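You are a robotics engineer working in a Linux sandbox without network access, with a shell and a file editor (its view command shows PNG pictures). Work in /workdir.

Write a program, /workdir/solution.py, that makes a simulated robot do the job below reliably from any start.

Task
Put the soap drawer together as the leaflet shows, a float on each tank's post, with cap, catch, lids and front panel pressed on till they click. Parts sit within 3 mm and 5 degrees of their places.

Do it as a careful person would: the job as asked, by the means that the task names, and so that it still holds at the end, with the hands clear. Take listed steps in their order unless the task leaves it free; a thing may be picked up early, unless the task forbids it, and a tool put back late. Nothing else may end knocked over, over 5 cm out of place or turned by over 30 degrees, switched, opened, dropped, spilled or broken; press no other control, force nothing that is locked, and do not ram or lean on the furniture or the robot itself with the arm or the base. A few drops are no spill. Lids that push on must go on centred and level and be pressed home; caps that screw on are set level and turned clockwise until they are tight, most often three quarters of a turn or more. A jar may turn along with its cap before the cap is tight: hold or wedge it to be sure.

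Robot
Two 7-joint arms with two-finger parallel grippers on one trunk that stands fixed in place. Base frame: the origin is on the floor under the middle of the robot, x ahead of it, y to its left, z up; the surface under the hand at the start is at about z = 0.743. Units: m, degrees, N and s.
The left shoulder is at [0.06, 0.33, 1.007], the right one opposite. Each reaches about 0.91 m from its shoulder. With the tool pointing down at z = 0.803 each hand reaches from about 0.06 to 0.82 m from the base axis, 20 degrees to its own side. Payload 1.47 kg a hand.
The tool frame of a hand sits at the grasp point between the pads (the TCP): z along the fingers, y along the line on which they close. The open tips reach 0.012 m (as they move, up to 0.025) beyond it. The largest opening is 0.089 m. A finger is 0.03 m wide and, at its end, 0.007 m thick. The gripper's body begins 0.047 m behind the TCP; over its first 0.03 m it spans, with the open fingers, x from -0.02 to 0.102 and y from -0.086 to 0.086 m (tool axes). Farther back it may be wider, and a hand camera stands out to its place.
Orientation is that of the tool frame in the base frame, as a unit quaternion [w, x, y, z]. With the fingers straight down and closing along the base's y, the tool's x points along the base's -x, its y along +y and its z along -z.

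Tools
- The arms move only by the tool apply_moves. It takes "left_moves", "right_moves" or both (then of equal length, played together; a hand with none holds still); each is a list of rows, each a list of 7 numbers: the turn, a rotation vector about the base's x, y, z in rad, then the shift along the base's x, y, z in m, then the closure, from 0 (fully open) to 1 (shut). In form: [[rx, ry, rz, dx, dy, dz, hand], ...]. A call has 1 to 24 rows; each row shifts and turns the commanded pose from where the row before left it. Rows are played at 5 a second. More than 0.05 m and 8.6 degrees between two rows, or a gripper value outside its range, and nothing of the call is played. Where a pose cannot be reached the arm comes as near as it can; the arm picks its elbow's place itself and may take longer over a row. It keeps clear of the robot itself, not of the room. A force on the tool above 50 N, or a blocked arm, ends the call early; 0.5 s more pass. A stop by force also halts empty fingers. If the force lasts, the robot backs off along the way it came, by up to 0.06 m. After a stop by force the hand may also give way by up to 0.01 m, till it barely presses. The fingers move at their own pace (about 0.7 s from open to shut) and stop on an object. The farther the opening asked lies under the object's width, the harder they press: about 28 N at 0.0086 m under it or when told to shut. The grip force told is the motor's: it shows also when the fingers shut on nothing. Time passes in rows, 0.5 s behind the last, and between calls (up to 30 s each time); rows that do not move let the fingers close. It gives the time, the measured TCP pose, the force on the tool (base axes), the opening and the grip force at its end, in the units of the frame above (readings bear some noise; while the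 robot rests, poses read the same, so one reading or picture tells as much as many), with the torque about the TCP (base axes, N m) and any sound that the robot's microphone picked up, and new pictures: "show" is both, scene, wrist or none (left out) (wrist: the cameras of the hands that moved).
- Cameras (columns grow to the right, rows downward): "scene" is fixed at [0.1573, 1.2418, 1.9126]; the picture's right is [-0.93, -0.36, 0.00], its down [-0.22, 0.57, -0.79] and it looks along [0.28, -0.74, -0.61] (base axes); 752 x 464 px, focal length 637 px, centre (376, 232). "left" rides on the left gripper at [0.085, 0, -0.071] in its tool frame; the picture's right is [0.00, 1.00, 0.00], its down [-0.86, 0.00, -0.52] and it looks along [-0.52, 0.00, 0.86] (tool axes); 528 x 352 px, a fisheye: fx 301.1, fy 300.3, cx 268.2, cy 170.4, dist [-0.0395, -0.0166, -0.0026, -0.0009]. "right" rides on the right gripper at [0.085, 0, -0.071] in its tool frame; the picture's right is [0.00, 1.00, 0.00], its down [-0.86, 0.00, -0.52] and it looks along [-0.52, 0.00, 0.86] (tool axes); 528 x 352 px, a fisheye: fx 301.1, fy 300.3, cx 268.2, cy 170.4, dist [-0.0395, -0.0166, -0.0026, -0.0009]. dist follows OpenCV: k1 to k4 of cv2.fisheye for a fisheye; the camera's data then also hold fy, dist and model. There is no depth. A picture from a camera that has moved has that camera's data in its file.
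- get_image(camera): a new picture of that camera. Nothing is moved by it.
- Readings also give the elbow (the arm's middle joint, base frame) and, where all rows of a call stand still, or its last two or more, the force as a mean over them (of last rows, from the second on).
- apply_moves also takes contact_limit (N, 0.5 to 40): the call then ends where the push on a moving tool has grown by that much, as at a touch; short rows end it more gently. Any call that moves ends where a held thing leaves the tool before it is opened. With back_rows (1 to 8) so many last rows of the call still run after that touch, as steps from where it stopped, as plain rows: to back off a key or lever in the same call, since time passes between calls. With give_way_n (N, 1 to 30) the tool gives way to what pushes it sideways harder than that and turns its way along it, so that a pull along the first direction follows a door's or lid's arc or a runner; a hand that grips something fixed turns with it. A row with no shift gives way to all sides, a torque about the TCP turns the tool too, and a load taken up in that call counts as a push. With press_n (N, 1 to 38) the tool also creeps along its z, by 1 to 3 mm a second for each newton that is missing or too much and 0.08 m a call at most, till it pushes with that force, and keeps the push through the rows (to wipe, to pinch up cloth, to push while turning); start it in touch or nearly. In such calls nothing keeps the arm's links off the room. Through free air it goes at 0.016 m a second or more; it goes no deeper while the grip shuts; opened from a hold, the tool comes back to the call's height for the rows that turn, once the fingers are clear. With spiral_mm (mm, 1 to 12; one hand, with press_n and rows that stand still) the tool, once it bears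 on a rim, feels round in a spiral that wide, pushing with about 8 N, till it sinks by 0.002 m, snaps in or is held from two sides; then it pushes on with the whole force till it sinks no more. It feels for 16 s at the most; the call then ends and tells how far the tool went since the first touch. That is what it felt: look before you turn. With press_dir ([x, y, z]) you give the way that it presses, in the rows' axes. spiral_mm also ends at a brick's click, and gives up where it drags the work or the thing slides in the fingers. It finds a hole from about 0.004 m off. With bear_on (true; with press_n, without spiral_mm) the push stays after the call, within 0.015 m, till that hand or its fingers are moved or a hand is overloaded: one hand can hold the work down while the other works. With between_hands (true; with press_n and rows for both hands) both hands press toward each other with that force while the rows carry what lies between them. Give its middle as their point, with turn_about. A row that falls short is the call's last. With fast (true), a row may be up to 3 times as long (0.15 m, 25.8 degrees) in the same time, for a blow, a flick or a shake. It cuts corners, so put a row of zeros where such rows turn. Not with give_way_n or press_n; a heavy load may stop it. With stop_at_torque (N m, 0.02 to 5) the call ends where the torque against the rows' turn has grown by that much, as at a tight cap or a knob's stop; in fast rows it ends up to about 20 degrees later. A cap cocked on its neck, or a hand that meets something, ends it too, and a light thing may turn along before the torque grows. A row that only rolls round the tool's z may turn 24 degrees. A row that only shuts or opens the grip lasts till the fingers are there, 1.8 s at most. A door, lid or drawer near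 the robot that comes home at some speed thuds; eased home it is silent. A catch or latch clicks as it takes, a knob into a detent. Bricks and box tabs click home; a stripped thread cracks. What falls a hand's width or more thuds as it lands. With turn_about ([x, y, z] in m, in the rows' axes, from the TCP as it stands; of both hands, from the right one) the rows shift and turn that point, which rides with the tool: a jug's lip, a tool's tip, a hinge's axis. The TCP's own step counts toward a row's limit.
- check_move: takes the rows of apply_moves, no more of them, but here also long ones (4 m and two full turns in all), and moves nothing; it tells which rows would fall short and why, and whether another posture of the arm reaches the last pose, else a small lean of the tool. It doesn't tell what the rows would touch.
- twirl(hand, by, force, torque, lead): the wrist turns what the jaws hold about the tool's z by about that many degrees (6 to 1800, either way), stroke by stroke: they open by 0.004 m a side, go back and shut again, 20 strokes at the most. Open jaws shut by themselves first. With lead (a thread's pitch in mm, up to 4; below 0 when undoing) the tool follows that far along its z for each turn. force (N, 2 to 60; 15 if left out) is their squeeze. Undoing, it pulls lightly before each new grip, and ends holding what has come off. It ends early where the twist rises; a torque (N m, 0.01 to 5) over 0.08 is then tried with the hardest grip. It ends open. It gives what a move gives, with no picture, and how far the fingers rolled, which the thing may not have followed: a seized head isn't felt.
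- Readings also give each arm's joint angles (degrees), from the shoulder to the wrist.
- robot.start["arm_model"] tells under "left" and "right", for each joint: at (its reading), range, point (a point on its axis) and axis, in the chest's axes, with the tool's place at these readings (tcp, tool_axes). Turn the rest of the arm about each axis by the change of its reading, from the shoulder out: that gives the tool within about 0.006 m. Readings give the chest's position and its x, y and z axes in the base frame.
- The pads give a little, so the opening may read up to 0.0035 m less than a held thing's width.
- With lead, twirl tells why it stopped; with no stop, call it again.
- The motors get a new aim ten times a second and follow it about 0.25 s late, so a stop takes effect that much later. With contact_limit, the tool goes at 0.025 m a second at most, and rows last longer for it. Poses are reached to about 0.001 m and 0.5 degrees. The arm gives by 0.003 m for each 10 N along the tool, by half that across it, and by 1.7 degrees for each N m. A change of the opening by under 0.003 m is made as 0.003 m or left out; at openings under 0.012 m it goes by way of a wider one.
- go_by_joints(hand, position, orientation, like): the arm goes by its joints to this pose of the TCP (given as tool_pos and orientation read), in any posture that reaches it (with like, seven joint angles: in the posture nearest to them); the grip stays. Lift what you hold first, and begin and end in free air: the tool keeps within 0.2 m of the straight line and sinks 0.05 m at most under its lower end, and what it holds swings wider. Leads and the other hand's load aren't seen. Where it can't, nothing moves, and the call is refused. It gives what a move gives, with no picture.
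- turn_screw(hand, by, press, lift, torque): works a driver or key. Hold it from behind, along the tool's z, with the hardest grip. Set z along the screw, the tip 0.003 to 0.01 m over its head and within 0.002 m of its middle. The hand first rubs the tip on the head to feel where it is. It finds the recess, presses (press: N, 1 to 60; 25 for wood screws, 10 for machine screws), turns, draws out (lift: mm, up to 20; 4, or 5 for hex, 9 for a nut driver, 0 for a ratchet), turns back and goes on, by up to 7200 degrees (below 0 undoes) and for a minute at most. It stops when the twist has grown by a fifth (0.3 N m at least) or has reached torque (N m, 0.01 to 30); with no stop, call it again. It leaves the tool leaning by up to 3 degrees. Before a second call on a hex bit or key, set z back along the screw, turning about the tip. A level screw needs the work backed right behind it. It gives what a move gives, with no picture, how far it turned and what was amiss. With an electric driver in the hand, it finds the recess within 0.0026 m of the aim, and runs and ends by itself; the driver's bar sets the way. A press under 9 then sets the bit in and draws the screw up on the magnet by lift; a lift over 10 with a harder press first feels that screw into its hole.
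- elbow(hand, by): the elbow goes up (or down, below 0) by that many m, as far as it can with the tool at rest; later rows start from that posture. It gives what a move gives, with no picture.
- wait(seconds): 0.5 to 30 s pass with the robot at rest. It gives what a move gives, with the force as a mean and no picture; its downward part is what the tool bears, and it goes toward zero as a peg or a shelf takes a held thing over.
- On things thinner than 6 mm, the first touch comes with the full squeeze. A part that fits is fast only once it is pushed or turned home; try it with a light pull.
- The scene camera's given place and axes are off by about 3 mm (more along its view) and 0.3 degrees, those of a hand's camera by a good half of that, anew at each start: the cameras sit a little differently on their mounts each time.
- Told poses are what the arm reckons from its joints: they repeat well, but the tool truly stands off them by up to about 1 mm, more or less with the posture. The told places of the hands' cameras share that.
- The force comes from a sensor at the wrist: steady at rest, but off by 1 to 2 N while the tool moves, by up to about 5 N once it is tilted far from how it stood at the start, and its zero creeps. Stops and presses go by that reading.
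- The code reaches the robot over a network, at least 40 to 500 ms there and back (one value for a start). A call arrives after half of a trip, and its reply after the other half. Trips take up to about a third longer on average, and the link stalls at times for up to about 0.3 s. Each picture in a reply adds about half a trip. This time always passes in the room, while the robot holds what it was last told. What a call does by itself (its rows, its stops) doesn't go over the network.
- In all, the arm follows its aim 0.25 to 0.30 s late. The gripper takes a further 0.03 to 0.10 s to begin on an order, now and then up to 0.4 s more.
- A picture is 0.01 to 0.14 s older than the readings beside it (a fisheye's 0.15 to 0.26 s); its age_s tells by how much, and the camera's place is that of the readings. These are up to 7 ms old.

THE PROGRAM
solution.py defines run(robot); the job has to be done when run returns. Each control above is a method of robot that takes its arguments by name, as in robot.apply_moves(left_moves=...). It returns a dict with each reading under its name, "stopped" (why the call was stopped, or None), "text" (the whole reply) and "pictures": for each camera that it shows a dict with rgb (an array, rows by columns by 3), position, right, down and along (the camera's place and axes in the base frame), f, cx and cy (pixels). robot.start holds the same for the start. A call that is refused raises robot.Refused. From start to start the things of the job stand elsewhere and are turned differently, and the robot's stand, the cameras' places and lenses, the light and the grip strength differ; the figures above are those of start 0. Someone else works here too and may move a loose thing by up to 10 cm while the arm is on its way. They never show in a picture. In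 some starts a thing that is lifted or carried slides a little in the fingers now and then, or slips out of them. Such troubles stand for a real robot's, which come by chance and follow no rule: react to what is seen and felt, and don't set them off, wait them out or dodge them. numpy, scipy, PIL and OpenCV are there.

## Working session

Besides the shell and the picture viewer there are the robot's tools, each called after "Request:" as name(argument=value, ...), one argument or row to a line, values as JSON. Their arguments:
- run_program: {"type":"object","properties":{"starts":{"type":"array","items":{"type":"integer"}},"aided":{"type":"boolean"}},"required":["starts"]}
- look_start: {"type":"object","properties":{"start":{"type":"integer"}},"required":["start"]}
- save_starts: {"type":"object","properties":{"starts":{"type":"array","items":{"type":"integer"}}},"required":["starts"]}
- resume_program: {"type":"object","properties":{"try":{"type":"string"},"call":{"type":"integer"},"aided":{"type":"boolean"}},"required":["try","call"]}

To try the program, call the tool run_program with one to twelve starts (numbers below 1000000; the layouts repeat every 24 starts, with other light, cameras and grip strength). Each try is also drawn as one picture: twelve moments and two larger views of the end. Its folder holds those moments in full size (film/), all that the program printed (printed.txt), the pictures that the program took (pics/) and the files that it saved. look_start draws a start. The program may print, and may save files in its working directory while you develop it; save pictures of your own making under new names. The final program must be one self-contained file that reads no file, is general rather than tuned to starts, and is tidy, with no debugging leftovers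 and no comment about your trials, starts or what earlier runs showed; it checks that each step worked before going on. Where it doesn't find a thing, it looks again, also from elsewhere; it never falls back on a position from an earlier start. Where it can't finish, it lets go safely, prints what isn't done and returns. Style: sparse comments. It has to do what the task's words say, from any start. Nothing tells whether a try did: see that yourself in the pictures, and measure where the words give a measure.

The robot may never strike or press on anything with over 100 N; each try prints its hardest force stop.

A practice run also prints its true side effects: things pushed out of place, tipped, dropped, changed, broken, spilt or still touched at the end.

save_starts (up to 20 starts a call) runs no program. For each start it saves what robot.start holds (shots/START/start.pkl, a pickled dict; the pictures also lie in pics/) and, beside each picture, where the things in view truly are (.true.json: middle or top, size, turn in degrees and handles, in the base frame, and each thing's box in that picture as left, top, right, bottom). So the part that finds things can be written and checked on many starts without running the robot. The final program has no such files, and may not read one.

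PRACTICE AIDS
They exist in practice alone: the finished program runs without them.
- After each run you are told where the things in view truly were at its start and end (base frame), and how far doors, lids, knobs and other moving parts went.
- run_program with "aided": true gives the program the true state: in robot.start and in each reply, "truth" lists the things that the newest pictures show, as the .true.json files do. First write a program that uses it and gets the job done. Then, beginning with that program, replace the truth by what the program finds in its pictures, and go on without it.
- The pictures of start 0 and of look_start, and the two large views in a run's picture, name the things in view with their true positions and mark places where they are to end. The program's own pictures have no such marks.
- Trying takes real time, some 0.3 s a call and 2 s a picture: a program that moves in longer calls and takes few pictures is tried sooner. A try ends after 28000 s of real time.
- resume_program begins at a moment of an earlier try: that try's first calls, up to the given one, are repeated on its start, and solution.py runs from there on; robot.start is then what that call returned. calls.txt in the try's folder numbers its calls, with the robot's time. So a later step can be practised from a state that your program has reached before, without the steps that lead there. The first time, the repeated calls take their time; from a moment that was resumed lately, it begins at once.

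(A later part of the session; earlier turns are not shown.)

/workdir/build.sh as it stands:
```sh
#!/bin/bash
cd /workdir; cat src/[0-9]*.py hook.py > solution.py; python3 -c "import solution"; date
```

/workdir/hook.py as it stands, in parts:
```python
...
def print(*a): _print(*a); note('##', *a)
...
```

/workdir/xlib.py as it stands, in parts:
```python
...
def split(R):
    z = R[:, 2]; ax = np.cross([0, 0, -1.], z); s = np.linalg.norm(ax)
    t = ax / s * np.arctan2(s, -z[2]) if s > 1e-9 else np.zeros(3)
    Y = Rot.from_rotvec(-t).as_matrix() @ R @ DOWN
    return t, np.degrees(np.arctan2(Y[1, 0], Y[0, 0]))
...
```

View /workdir/v/a.png

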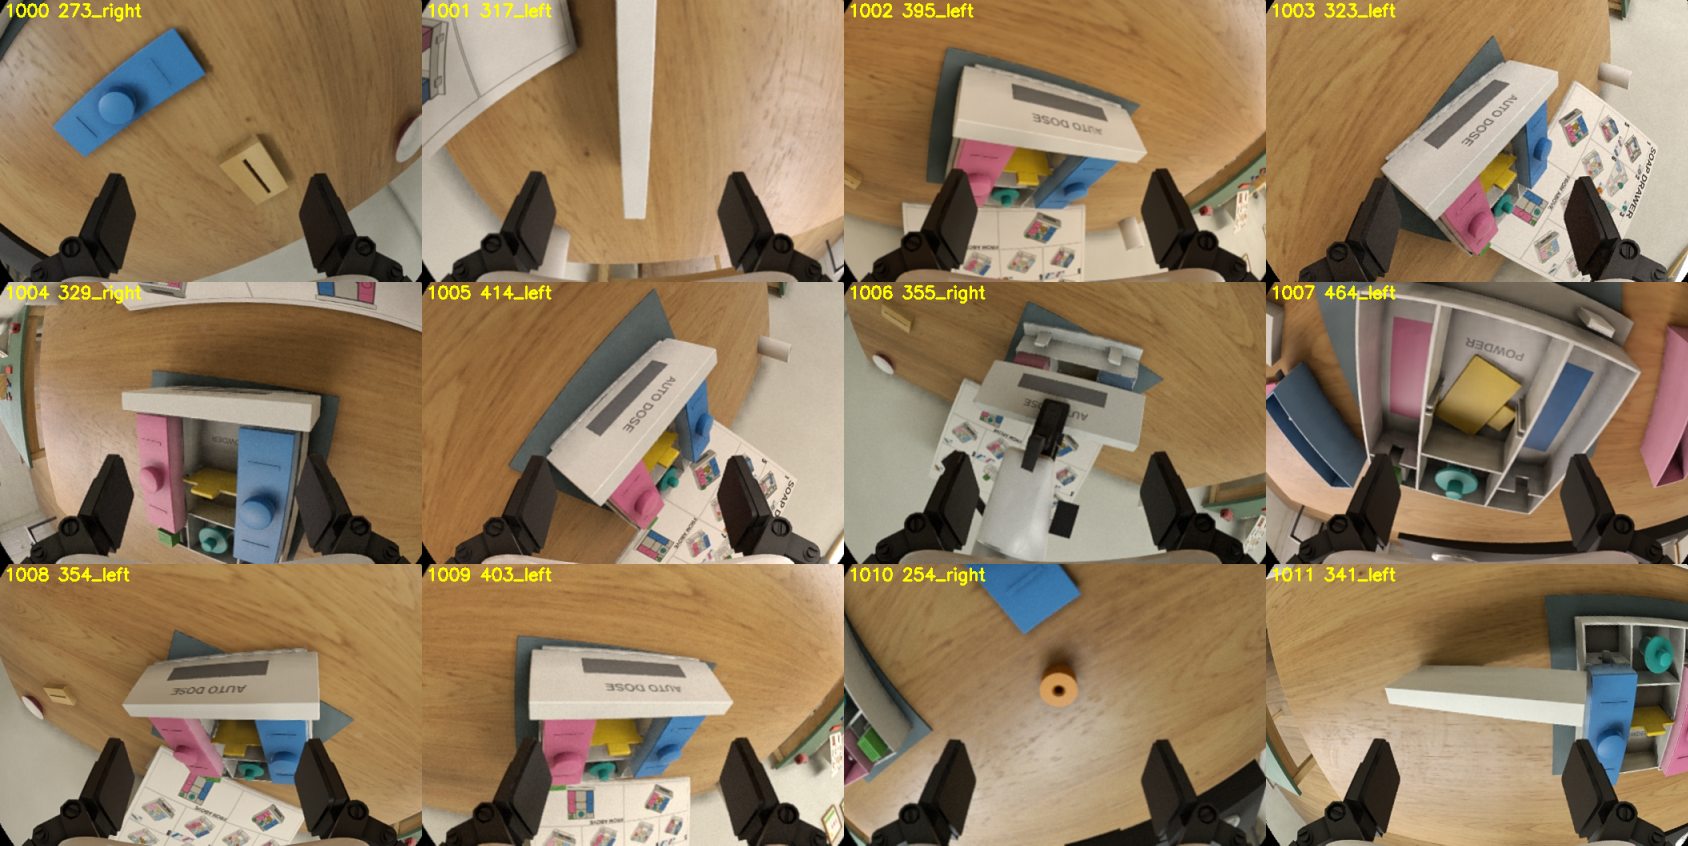

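```bash
cd /workdir && sed -n 225,275p runs/014_start1000/calls.txt; cat runs/014_start1000/pics/252_left.json; ls runs/014_start1000/film
```

```text
225 462.2 s apply_moves
226 465.2 s apply_moves
227 466.0 s apply_moves
228 467.3 s apply_moves
229 468.9 s apply_moves
230 470.1 s apply_moves
231 472.5 s apply_moves
232 474.1 s apply_moves
233 477.5 s apply_moves
234 479.4 s apply_moves
235 480.3 s apply_moves
236 484.2 s apply_moves
237 489.2 s apply_moves
238 490.0 s apply_moves
239 491.4 s apply_moves
240 492.4 s apply_moves
241 493.3 s apply_moves
242 496.2 s apply_moves
243 497.0 s apply_moves
244 498.3 s apply_moves
245 499.3 s apply_moves
246 501.7 s apply_moves
247 502.8 s apply_moves
248 503.6 s apply_moves
249 505.7 s apply_moves
250 506.6 s apply_moves
251 507.4 s apply_moves
252 508.3 s apply_moves
253 510.2 s apply_moves
254 512.1 s apply_moves
255 513.9 s apply_moves
256 515.8 s apply_moves
257 516.9 s apply_moves
258 518.6 s apply_moves
259 519.8 s apply_moves
260 520.7 s apply_moves
261 524.4 s apply_moves
262 525.2 s apply_moves
263 526.5 s apply_moves
264 527.4 s apply_moves
265 528.2 s apply_moves
266 531.1 s apply_moves
267 532.0 s apply_moves
268 533.0 s apply_moves
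269 534.2 s apply_moves
270 536.8 s apply_moves
271 537.9 s apply_moves
272 538.7 s apply_moves
273 540.8 s apply_moves
274 541.7 s apply_moves
275 542.5 s apply_moves
{"position": [0.5012, 0.3254, 0.9198], "right": [0.9964, 0.0841, -0.0042], "down": [0.0736, -0.8462, 0.5279], "along": [0.0408, -0.5262, -0.8494], "f": 301.1, "cx": 268.2, "cy": 170.4, "fy": 300.3, "dist": [-0.0395, -0.0166, -0.0026, -0.0009], "model": "fisheye", "age_s": 0.236}00_0s.png
01_33s.png
02_61s.png
03_87s.png
04_115s.png
05_147s.png
06_194s.png
07_250s.png
08_311s.png
09_393s.png
10_516s.png
11_618s.png
```

```bash
cd /workdir && cat > fl.py <<'E'
import sys,glob,cv2,numpy as np,json
# for each run: the largest late view of an orange blob inside the blue tank, and inside the pink one
ims=[]
for d in sorted(glob.glob(f'runs/{sys.argv[1]}_start*')):
    found={'blue':[],'pink':[]}
    for f in sorted(glob.glob(d+'/pics/*.png')):
        if 'scene' in f: continue
        im=cv2.imread(f); h=cv2.cvtColor(cv2.GaussianBlur(im,(3,3),0),cv2.COLOR_BGR2HSV)
        m=((h[...,0]>6)&(h[...,0]<20)&(h[...,1]>120)&(h[...,2]>30)).astype(np.uint8)
        m=cv2.morphologyEx(m,cv2.MORPH_OPEN,np.ones((3,3)))
        col={'blue':(h[...,0]>95)&(h[...,0]<120)&(h[...,1]>60),'pink':(h[...,0]>155)&(h[...,0]<178)&(h[...,1]>60)}
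        n,l,st,c=cv2.connectedComponentsWithStats(m)
        for i in range(1,n):
            if not 500<st[i][4]<6000 or max(st[i][2:4])>110: continue
            b=(l==i).astype(np.uint8); ring=(cv2.dilate(b,np.ones((17,17)))-cv2.dilate(b,np.ones((7,7))))>0
            for k in col:
                if col[k][ring].mean()>0.55: found[k].append((f,im,c[i]))
    for k in found:
        if not found[k]: print(d,k,'none'); ims.append(np.zeros((200,200,3),np.uint8)); continue
        f,im,c=found[k][-1]; crop=cv2.getRectSubPix(im,(134,134),tuple(map(float,c))); crop=cv2.resize(crop,(200,200),interpolation=cv2.INTER_CUBIC)
        crop=np.clip(crop*1.5,0,255).astype(np.uint8)
        cv2.putText(crop,d[-4:]+' '+f.split('/')[-1][:3],(3,15),0,0.5,(0,255,255),1); ims.append(crop)
c=8
while len(ims)%c: ims.append(0*ims[0])
cv2.imwrite('v/a.png',np.vstack([np.hstack(ims[i:i+c]) for i in range(0,len(ims),c)]))
E
python3 fl.py 014
```

```text
runs/014_start1000 pink none
runs/014_start1001 blue none
runs/014_start1002 blue none
runs/014_start1002 pink none
runs/014_start1003 blue none
runs/014_start1004 pink none
runs/014_start1006 blue none
runs/014_start1007 blue none
runs/014_start1007 pink none
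runs/014_start1009 pink none
runs/014_start1011 blue none
```

View /workdir/v/a.png

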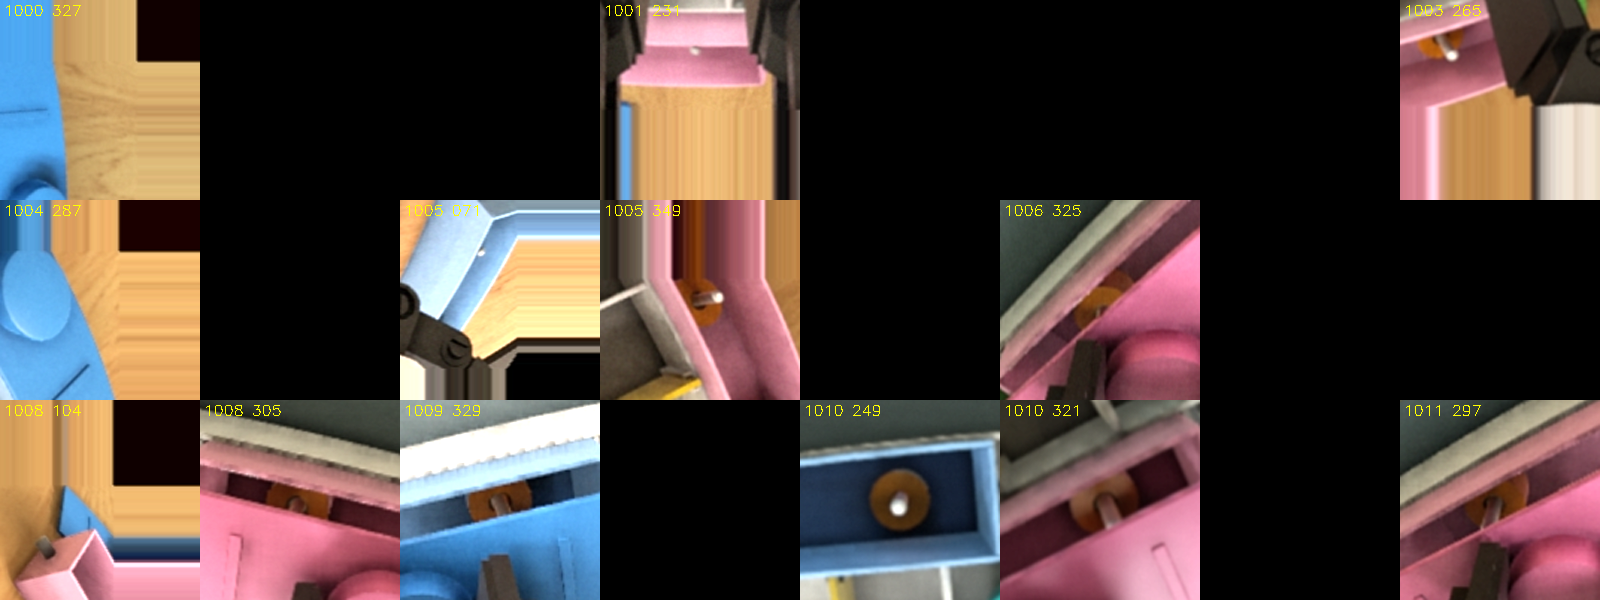

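```bash
cd /workdir && cat > fl.py <<'E'
import sys,glob,cv2,numpy as np,json
# for each run: the roundest view of an orange blob inside the blue tank, and inside the pink one
ims=[]
for d in sorted(glob.glob(f'runs/{sys.argv[1]}_start*')):
    found={'blue':[],'pink':[]}
    files=[f for f in sorted(glob.glob(d+'/pics/*.png')) if 'scene' not in f]
    for f in files[-32:]:
        im=cv2.imread(f); g=cv2.GaussianBlur(im,(5,5),0); h=cv2.cvtColor(g,cv2.COLOR_BGR2HSV)
        m=((h[...,0]>7)&(h[...,0]<32)&(h[...,1]>90)&(h[...,2]>18)).astype(np.uint8)
        m=cv2.morphologyEx(m,cv2.MORPH_OPEN,np.ones((3,3)))
        col={'blue':(h[...,0]>90)&(h[...,0]<125)&(h[...,1]>50),'pink':((h[...,0]>150)|(h[...,0]<4))&(h[...,1]>50)}
        n,l,st,c=cv2.connectedComponentsWithStats(m)
        for i in range(1,n):
            x,y,w,hh,a=st[i]
            if not 250<a<2500 or max(w,hh)>62 or x<3 or y<3 or x+w>524 or y+hh>348: continue
            b=np.zeros_like(m); cv2.fillConvexPoly(b,cv2.convexHull(np.argwhere(l==i)[:,::-1].astype(np.int32)),1)
            ring=(cv2.dilate(b,np.ones((17,17)))-cv2.dilate(b,np.ones((7,7))))>0
            for k in col:
                if col[k][ring].mean()>0.6: found[k].append((min(w,hh)/max(w,hh)+a/3000,f,im,c[i]))
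    for k in found:
        if not found[k]: print(d,k,'none'); ims.append(np.zeros((200,200,3),np.uint8)); continue
        _,f,im,c=max(found[k],key=lambda t:t[0]); crop=cv2.getRectSubPix(im,(110,110),tuple(map(float,c))); crop=cv2.resize(crop,(200,200),interpolation=cv2.INTER_CUBIC)
        crop=(255*(crop/255.)**0.65).astype(np.uint8)
        cv2.putText(crop,d.split('start')[1]+' '+f.split('/')[-1][:3],(3,15),0,0.5,(0,255,255),1); ims.append(crop)
c=8
while len(ims)%c: ims.append(0*ims[0])
cv2.imwrite('v/a.png',np.vstack([np.hstack(ims[i:i+c]) for i in range(0,len(ims),c)]))
E
python3 fl.py 014
```

```text
runs/014_start1007 blue none
runs/014_start1007 pink none
```

View /workdir/v/a.png

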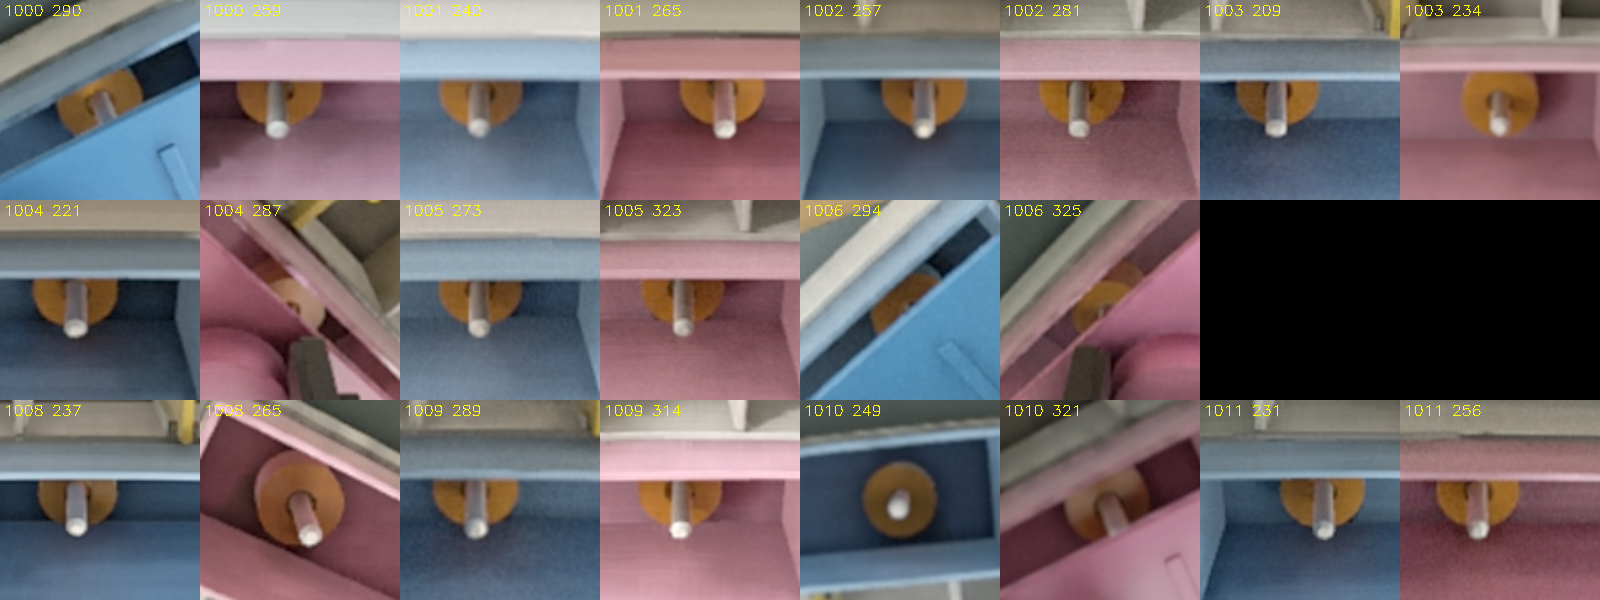

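```bash
cd /workdir && ./build.sh && cat hook.py lg.sh && cat src/50_plan.py
```

```text
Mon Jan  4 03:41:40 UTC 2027


import pickle, traceback, time
LOG, PICS, JOB = [], [], []
TRUE={'drawer':'soap drawer','siphon cap':'siphon cap','release catch':'release catch','powder flap':'powder flap','blue tank':'blue detergent tank','pink tank':'pink softener tank','float of the blue tank':'tank float','float of the pink tank':'tank float','blue lid':'blue tank lid','pink lid':'pink tank lid','front panel':'drawer front panel'}
def _true(t):
    cand = [u for u in (PICS and PICS[-1]['truth'] or []) if u['name'] == TRUE[t.name]]
    return min(cand, key=lambda u: np.linalg.norm(t.centre - u['centre'])) if cand and t.pose is not None else None
def _f(a):
    if isinstance(a, Thing):
        u, d = _true(a), _true(JOB[0].drawer)
        if not u or not d: return '-'
        e = [(carry(t.pose, t.kind.solid.centre) - v['centre']) / MM for t, v in ((a, u), (JOB[0].drawer, d))]
        return f"rel {_f(e[0] - e[1])} drawer {_f(e[1])} yaw {wrap(u['yaw'] - d['yaw']):.0f} tilt {u['tilt']}"
    if isinstance(a, (float, np.floating)): return f'{a:.2f}'
    if isinstance(a, np.ndarray): return '[' + ' '.join(f'{v:.1f}' for v in a.ravel()).replace('-0.0', '0').replace(' 0.0', ' 0') + ']'
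    return str(a).replace('\n', '|')
def note(*a): LOG.append(f'{JOB[0].link.count:3d} ' + ' '.join(map(_f, a)))
_print = print
def print(*a): _print(*a); note('##', *a)
_call, _photo, _run, _init = Link.call, Bench.photo, run, Bench.__init__
Link.count = 0
TRACE = []
def call(self, name, **k):
    try: r = _call(self, name, **k)
    except Exception as e: note('REFUSED', name, e); raise
    self.count += 1
    TRACE.append((self.count, name, k, r['text']))
    stop = (r['stopped'] or '').split('): ')[-1]
    if stop and 'as much as was asked' not in stop or r.get('heard'): note('   >', stop[:60], r.get('heard') or '')
    return r
def photo(self, hand):
    v = _photo(self, hand)
    PICS.append(dict(v.picture, cam=hand, call=self.link.count, tool=self.arms[hand].pose, gap=self.arms[hand].gap, other=(self.arms[OTHER[hand]].gap, self.arms[OTHER[hand]].pose), truth=self.link.reading.get('truth'),
                     poses={t.name: t.pose for t in self.known()}, table=self.table, load=self.load and (self.load.name, self.holder, {k: v for k, v in self.grip.__dict__.items() if k != 'kind'}), mounted=[t.name for t in self.parts if t.mounted]))
    note('photo', len(PICS) - 1, hand, 'j', self.arms[hand].read('joint angles').round().astype(int).tolist())
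    return v
def init(self, robot): JOB.append(self); _init(self, robot)
Link.call, Bench.photo, Bench.__init__ = call, photo, init
def run(robot):
    t0 = time.process_time()
    try: _run(robot)
    except Exception: _print(traceback.format_exc()[-900:]); note('CRASH', traceback.format_exc()[-300:])
    note('cpu', time.process_time() - t0, 't', JOB[0].link.reading['t'])
    open('log.txt', 'w').write('\n'.join(LOG) + '\n')
    pickle.dump((PICS, {h: (c.mount, c.white) for h, c in JOB[0].cameras.items()}), open('rec.pkl', 'wb'))
    pickle.dump(TRACE, open('trace.pkl', 'wb'))
#!/bin/bash
grep -v photo runs/$1/log.txt | awk -v a=$2 -v b=$3 '$1>=a && $1<=b' | grep -E "${4:-.}" | sed 's/## Trying again: the/##/' | cut -c1-${5:-125}


# ---------------------------------------------------------------- planning grasps

PLAY = 1.5 * MM
GRAZE = 1.7 * MM
PASSING = 2.5
DEPTHS = np.array([7, 8, 9, 10, 11, 12.5, 14, 17, 21, 26, 32, 40, 48, 56, 64, 72, 82]) * MM
TILTS = [np.zeros(3)] + [np.radians(tilt) * T[:3, 0] for tilt in (12, 24, 36, 48) for T in ROUND[::2]]
POINTINGS = np.array([tool_pose((0, 0, 0), yaw, tilt) for tilt in TILTS for yaw in range(0, 360, 15)])


class Relief:
    """Heights over the table in 1 mm cells, widened sideways by each of MARGINS."""
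    CORNER, SHAPE = np.array([0.15, -0.85]), (1050, 1850)
    MARGINS = (1, 3, 6, 10, 18)

    def __init__(self, things, table):
        self.table, ring = table, turn('z', np.arange(0, 360, 20))[:, :2, 0]
        shapes = {False: grid(*[(-1, 1)] * 3), True: np.c_[np.r_[ring, ring], np.repeat((-1, 1), len(ring))]}
        pieces = [carry(thing.pose, solid.mid[k] + solid.half[k] * shapes[solid.round[k]])
                  for thing in things for solid in [thing.kind.solid] for k in range(solid.count)]
        height = np.full(self.SHAPE, table, np.float32)
        for corners in sorted(pieces, key=lambda corners: corners[:, 2].max()):
            outline = cv2.convexHull(((corners[:, :2] - self.CORNER)[:, ::-1] / MM).round().astype(np.int32))
            cv2.fillConvexPoly(height, outline, corners[:, 2].max())
        self.levels = [cv2.dilate(height, cv2.getStructuringElement(cv2.MORPH_ELLIPSE if m < 12 else cv2.MORPH_RECT,
                                                                    (2 * m + 1,) * 2)) for m in self.MARGINS]
        # At the least margin, the finger tips may graze the table and the drawer's floor.
        self.levels[0][self.levels[0] < table + 8 * MM] -= GRAZE

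    def sunk(self, poses, points, margin, levels):
        """For each of the levels, how far each pose must rise for its points to be clear by the margin."""
        if len(poses) > 1000:
            return np.hstack([self.sunk(part, points, margin, levels) for part in np.array_split(poses, 2)])
        x, y, z = np.moveaxis(poses[:, :3].astype(np.float32) @ np.c_[points, np.ones(len(points))].T.astype(np.float32), 1, 0)
        i, j = (np.clip((v - float(c)) / MM + 0.5, 0, n - 1).astype(np.int32) for v, c, n in zip((x, y), self.CORNER, self.SHAPE))
        cells, z = i * self.SHAPE[1] + j, z - np.float32(margin)
        return np.array([(self.levels[k].take(cells) - z).max(1) for k in levels])

    def lift(self, poses, points, margin):
        return self.sunk(poses, points, margin, [-1])[0]

    def room(self, tools, width, play=PLAY):
        """How many of the four narrow margins the hand keeps in each pose."""
        points = hand_points(width, play)
        margin = 1.5 * MM + 0.06 * (tip(width) - points[:, 2])
        return (self.sunk(tools, points, margin, range(4)) < 0).sum(0)

    def free_spots(self, radius, drawer):
        bare = cv2.distanceTransform((self.levels[0] < self.table + MM).astype(np.uint8), cv2.DIST_L2, 5) * MM
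        spots = grid(np.arange(0.36, 0.72, 0.01), drawer.centre[1] + np.arange(-0.5, 0.5, 0.01))
        room = np.minimum(bare[tuple(((spots - self.CORNER) / MM).astype(int).T)],
                          np.abs(spots - drawer.centre[:2]).max(1) - 0.13)
        lack = 30 * np.maximum(radius + 0.04 - room, 0)
        return np.array([[*spots[(np.linalg.norm(spots - [0.5, y], axis=1) + lack).argmin()], self.table]
                         for y in (-0.25, 0, 0.25)])


class Grips:
    """Ways to hold a kind of thing: tool poses in its frame, with width, middle of the contact and cost."""
    FIELDS = ('tools', 'width', 'contact', 'round', 'cost')

    def __init__(self, kind):
        self.kind = kind
        found = [self._on_handle(*handle) for handle in kind.handles]
        self.tools, self.width, self.contact, self.round, self.cost = map(np.concatenate, zip(*found))
        self.cost -= self.cost.min()

    def _on_handle(self, piece, axis, unwelcome):
        lo, hi = np.array(piece[0]) * MM, np.array(piece[1]) * MM
        middle, y, width = (lo + hi) / 2, np.eye(3)[axis], round(hi[axis] - lo[axis], 4)
        half = (hi - lo) / 2 * (UP if piece[2] else 1 - y)
        face = grid(*[np.linspace(-h, h, int(min(2 * h / MM, 40)) + 1) for h in half])
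        found = []
        for angle in np.arange(0, 360, 7.5):
            z = spin(y * np.radians(angle))[:3, :3] @ np.roll(y, 1)
            x = np.cross(y, z)
            across, along = face @ x, face @ z
            aside = max(across.max() - 12 * MM, 10 * MM)
            depths = np.unique([min(np.ptp(along) - 0.3 * MM, DEPTHS[0]), *DEPTHS])
            tips = grid(np.linspace(-aside, aside, 9 if aside > 0.03 else 5), along.min() + depths)
            tips = tips[tips[:, 1] < max(along.max() + 5 * MM, along.min() + 9 * MM)]
            under = (np.abs(across - tips[:, :1]) < 14.5 * MM) & (np.abs(tips[:, 1:] - 18 * MM - along) < 17.7 * MM)
            share = under / np.maximum(under.sum(1, keepdims=True), 1)
            contact = share @ face
            spread = np.sqrt(np.abs(share @ dot(face, face) - dot(contact, contact))) + 1e-9
            cost = (unwelcome + ((2 * MM + 0.06 * min(self.kind.radius, 0.04)) / spread) ** 2
                    + ((contact @ x - tips[:, 0]) / 0.016) ** 2 + ramp(tips[:, 1] - contact @ z, 3 * MM, MM)
                    + (np.linalg.norm(middle + contact - self.kind.centre, axis=1) / 0.08) ** 2)
            tools = pose(np.c_[x, y, z], middle + (tips - [0, tip(width)]) @ [x, z])
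            good = spread > 2.2 * MM
            deeper, solid = tools[good] @ shift(0, 0, 1.4 * MM), self.kind.solid
            good[good] = np.minimum(hand_solid(width + 2 * MM).distance(carry(inv(deeper), solid.points)).min(1),
                                    solid.distance(carry(deeper, hand_points(width + 2 * MM))).min(1)) > 0.8 * MM
            found.append((tools[good], middle + contact[good], cost[good]))
        tools, contact, cost = map(np.concatenate, zip(*found))
        turns = ROUND[:12] if piece[2] and len(self.kind.same) <= 2 else ONE
        tools = (turns[:, None, None] @ tools @ HALF_TURN[:, None]).reshape(-1, 4, 4)
        contact = np.repeat(carry(turns, contact), 2, axis=0).reshape(-1, 3)
        return tools, np.full(len(tools), width), contact, np.full(len(tools), piece[2]), np.tile(cost, 2 * len(turns))

    def __getitem__(self, index):
        some = copy.copy(self)
        for name in self.FIELDS:
            setattr(some, name, getattr(self, name)[index])
        return some

    def rate(self, poses, relief, play=PLAY):
        """Costs by pose, hand and grip of holding the thing in these poses."""
        tools = poses[:, None] @ self.tools
        tilt = 180 - lean(tools)
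        cost = np.full((len(poses), len(HANDS), len(self.tools)), np.inf)
        for k, hand in enumerate(HANDS):
            cost[:, k][tilt < 62] = strain(hand, tools[tilt < 62])
        extra = (tilt / 40) ** 2 + (tools[..., 2, 1] / 0.5) ** 2
        for width in np.unique(self.width):
            open_ = np.isfinite(cost.min(1)) & (self.width == width)
            extra[open_] += np.array([np.inf, 2.5, 0.9, 0.3, 0])[relief.room(tools[open_], width, play)]
        return cost + extra[:, None]


grips_for = functools.cache(Grips)


class Choices:
    """Poses of a thing with their costs by pose, hand and grip."""

    def __init__(self, poses, cost):
        self.poses, self.cost, self.best = poses, cost, cost.min(0)

    def __add__(self, other):
        return Choices(np.r_[self.poses, other.poses], np.r_[self.cost, other.cost])

    def pose(self, hand, grip):
        return self.poses[self.cost[:, hand, grip].argmin()]


def pick_choices(thing, grips, relief):
    poses = thing.pose @ thing.kind.same
    choices = Choices(poses, grips.rate(poses, relief))
    if thing.kind is PANEL and abs(thing.pose[2, 2]) > 0.98:
        # Out of an upright hand's reach, the closing fingers tip the standing panel into line with them.
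        angles = np.array([-32, -24, -16, -8, 8, 16, 24, 32])
        poses = np.array([PANEL.grounded(thing.pose @ about(PANEL.centre, tipped), relief.table) for tipped in turn('x', angles)])
        cost = grips.rate(poses, relief, 22 * MM) + (0.3 + np.abs(angles) / 20)[:, None, None]
        choices += Choices(poses, np.where(grips.width < 0.03, cost, np.inf))
    return choices


def seat_choices(thing, seat, grips, relief):
    heights = np.array([4, 14, 24, 32] if thing.kind is FLOAT else [0]) * MM
    poses = (seat @ pose(p=heights[:, None] * UP)[:, None] @ thing.kind.same).reshape(-1, 4, 4)
    cost = grips.rate(poses, relief) + np.repeat(heights / 0.04, len(thing.kind.same))[:, None, None]
    if thing.kind.clicks:
        cost += ((180 - lean(grips.tools)) / 40) ** 2 + (np.linalg.norm(grips.contact[:, :2], axis=1) / 0.025) ** 2
    return Choices(poses, cost)


def table_choices(thing, grips, relief, drawer, onward):
    """Poses to set the thing down in for a better grip, with the cost of going on from there."""
    kind = thing.kind
    rests = kind.rests[1:] if kind is FLAP else kind.rests[:2]
    turned = (turn('z', np.arange(0, 360, 30))[:, None] @ rests).reshape(-1, 4, 4)
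    poses = (pose(p=relief.free_spots(kind.radius, drawer))[:, None] @ turned).reshape(-1, 4, 4)
    cost = grips.rate(poses, relief)
    alike = np.array([((apart(T @ kind.same[:, None], poses)[0] < MM) & (apart(T @ kind.same[:, None], poses)[1] < 5)).any(0)
                      for T in poses])
    for _ in range(2):
        later = np.where(alike, (cost + grips.cost + onward).min((1, 2)), np.inf).min(1)
        later = np.minimum(later, 12 + 20 * np.abs(poses[:, 1, 3]))
        choices = Choices(poses, cost + (later + 1.5 + (lean(poses) > 5))[:, None, None])
        onward = np.minimum(onward, choices.best)
    return choices


def hand_overs(grips, before, after, table, count=1):
    """The best ways to pass a thing between the hands, given the costs by hand and grip before and after:
    cost, giving hand, both grips, the turn between the hands' views of the thing, and its pose in the air."""
    options, same = [], grips.kind.same
    meetings = (pose(p=grid([0.45, 0.55], [0], [table + 0.2]))[:, None, None] @ turn('z', [-25, 0, 25])[:, None]
                @ turn('y', [-60, -30, 0, 20])).reshape(-1, 4, 4)
    for giver, hand in enumerate(HANDS):
        costs, found = (before[giver] + grips.cost, after[1 - giver] + grips.cost), []
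        if not np.isfinite(costs[0].min() + costs[1].min()):
            continue
        a, b = (RANDOM.choice(len(c), 2500, p=odds / odds.sum()) for c in costs for odds in [np.exp(c.min() - c)])
        turns = same[RANDOM.integers(len(same), size=len(a))]
        between = inv(grips.tools[a]) @ turns @ grips.tools[b]
        total = costs[0][a] + costs[1][b] + np.where(between[:, 2, 2] < 0.2, ramp(between[:, 2, 2], -0.3, 0.2), np.inf)
        for k in np.argsort(total):
            if total[k] >= (found[-1][0] if len(found) == count else np.inf):
                break
            giving = hand_solid(grips.width[a[k]], 6 * MM)
            if giving.distance(carry(between[k], hand_points(grips.width[b[k]], 8 * MM))).min() < 3 * MM:
                continue
            first, second = grips.tools[a[k]], turns[k] @ grips.tools[b[k]]
            y = unit(second[:3, 2] - first[:3, 2]) * SIDE[hand]
            z = -unit(first[:3, 2] + second[:3, 2] + 1e-6 * first[:3, 0])
            airs = meetings @ inv(pose(np.c_[np.cross(y, z), y, z], (first[:3, 3] + second[:3, 3]) / 2))
            cost = total[k] + strain(hand, airs @ first) + strain(OTHER[hand], airs @ second)
            found.append((cost.min(), giver, a[k], b[k], turns[k], airs[cost.argmin()]))
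            found = sorted(found, key=lambda option: option[0])[:count]
        options += found
    return options


class Plan:
    """The cheapest way on for a thing: to its seat, to the table or only into the other hand.
    With held = (hand, grip), it is in that hand already."""

    def __init__(self, thing, relief, drawer, held=None, shunned=()):
        grips, self.cost = grips_for(thing.kind), np.inf
        self._choose(thing, grips, relief, drawer, held, shunned, False)
        for good_enough in (5, 9, 12):
            if self.cost > good_enough:
                some = RANDOM.permutation(len(grips.cost))[:2000]
                self._choose(thing, grips[some], relief, drawer, held, shunned, True)

    def _choose(self, thing, grips, relief, drawer, held, shunned, roundabout):
        if held:
            grips = grips[np.arange(len(grips.cost) if roundabout else 1)]
            for name in Grips.FIELDS:
                getattr(grips, name)[0] = getattr(held[1], name)
            cost = np.full((1, len(HANDS), len(grips.cost)), np.inf)
            cost[0, HANDS.index(held[0]), 0] = 0
            picks = Choices(thing.pose[None], cost)
        else:
            picks = pick_choices(thing, grips, relief)
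            for tool in shunned:
                distance, angle = apart(picks.poses[:, None] @ grips.tools, tool)
                picks = Choices(picks.poses, picks.cost + 2.0 * ((distance < 0.01) & (angle < 20))[:, None])
        goals = seats = seat_choices(thing, thing.seat, grips, relief)
        options = []
        if roundabout:
            relays = np.full(seats.best.shape, np.inf)
            if self.cost > 9:
                for cost, hand, grip, *_ in hand_overs(grips, np.zeros(relays.shape), seats.best + PASSING, relief.table, 40):
                    relays[hand, grip] = min(relays[hand, grip], cost - grips.cost[grip])
            goals += table_choices(thing, grips, relief, drawer, np.minimum(seats.best, relays))
            for after in (goals.best, relays):
                options += hand_overs(grips, picks.best, after + PASSING, relief.table)
        total = picks.best + grips.cost + goals.best
        hand, grip = np.unravel_index(total.argmin(), total.shape)
        best = min([(total.min(), hand, grip, grip, None, None)] + options, key=lambda option: option[0])
        if best[0] < self.cost:
            self.cost, hand, grip, last_grip, self.turn, self.air = best
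            last = hand if self.air is None else 1 - hand, last_grip
            self.hand, self.grip, self.last_grip = HANDS[hand], grips[grip], grips[last_grip]
            self.stance = inv(thing.pose) @ picks.pose(hand, grip)
            self.goal = None if self.air is not None and relays[last] < goals.best[last] else goals.pose(*last)
            self.seats = self.goal is not None and goals.best[last] == seats.best[last]


def touch_choice(thing, others, table, way):
    """The best way to lay the shut finger tips on the middle of a thing and go that way: cost, hand and tool pose."""
    points, own, relief = hand_points(0.0), Relief([thing], table), Relief(others, table)
    tools = POINTINGS[lean(POINTINGS) > 140]
    offsets = grid(*[np.arange(-12, 13, 4) * MM] * 2, [0])
    tools = (pose(p=thing.centre + offsets)[:, None] @ tools @ shift(0, 0, -tip(0))).reshape(-1, 4, 4)
    tools[:, 2, 3] += own.sunk(tools, points, 0, [0])[0]
    ends = carry(tools, tip(0) * UP[None])[:, 0]
    cost = (np.linalg.norm((ends - thing.centre)[:, :2], axis=1) / 0.008) ** 2 + ((180 - lean(tools)) / 20) ** 2
    cost += (thing.kind.solid.distance(carry(inv(thing.pose), ends)) / 0.004) ** 2
    stops = [moved(tools, part * way) for part in np.linspace(0, 1, int(np.ceil(np.linalg.norm(way) / 0.04)) + 1)]
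    cost += np.array([np.inf, 1.0, 0])[np.min([(relief.sunk(T, points, 2 * MM, [0, 1]) < 0).sum(0) for T in stops], axis=0)]
    cost = np.array([cost + np.maximum(strain(hand, tools), strain(hand, stops[-1])) for hand in HANDS])
    hand, k = np.unravel_index(cost.argmin(), cost.shape)
    return cost.min(), HANDS[hand], tools[k]


def way_out(thing, others, relief):
    """The level shift that best brings a thing to where it can be gripped."""
    grips, points = grips_for(thing.kind), carry(thing.pose, thing.kind.solid.points)
    grips = grips[RANDOM.permutation(len(grips.cost))[:20000 // len(thing.kind.same)]]
    points = points[points[:, 2] > points[:, 2].min() + 1.5 * MM] + 2 * MM * UP

    def gaps(way):
        return np.min([other.kind.solid.distance(carry(inv(other.pose), points + way)) for other in others], axis=0)

    best, least, there = (np.inf, 0 * UP), np.minimum(gaps(0 * UP) - 0.5 * MM, 0), copy.copy(thing)
    directions = list(ROUND[::2, :3, 0])
    for length in range(2, 162, 2):
        directions = [way for way in directions if (gaps(way * length * MM) < least).sum() < 3]
        if length in (8, 16, 24, 32, 48, 70, 100, 130, 160) and length / 50 < best[0]:
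            for way in directions:
                there.pose = moved(thing.pose, way * length * MM)
                cost = min((pick_choices(there, grips, relief).best + grips.cost).min(), RANDOM.uniform(20, 22))
                best = min(best, (cost + length / 50, way * length * MM), key=lambda option: option[0])
    return best[1]
```

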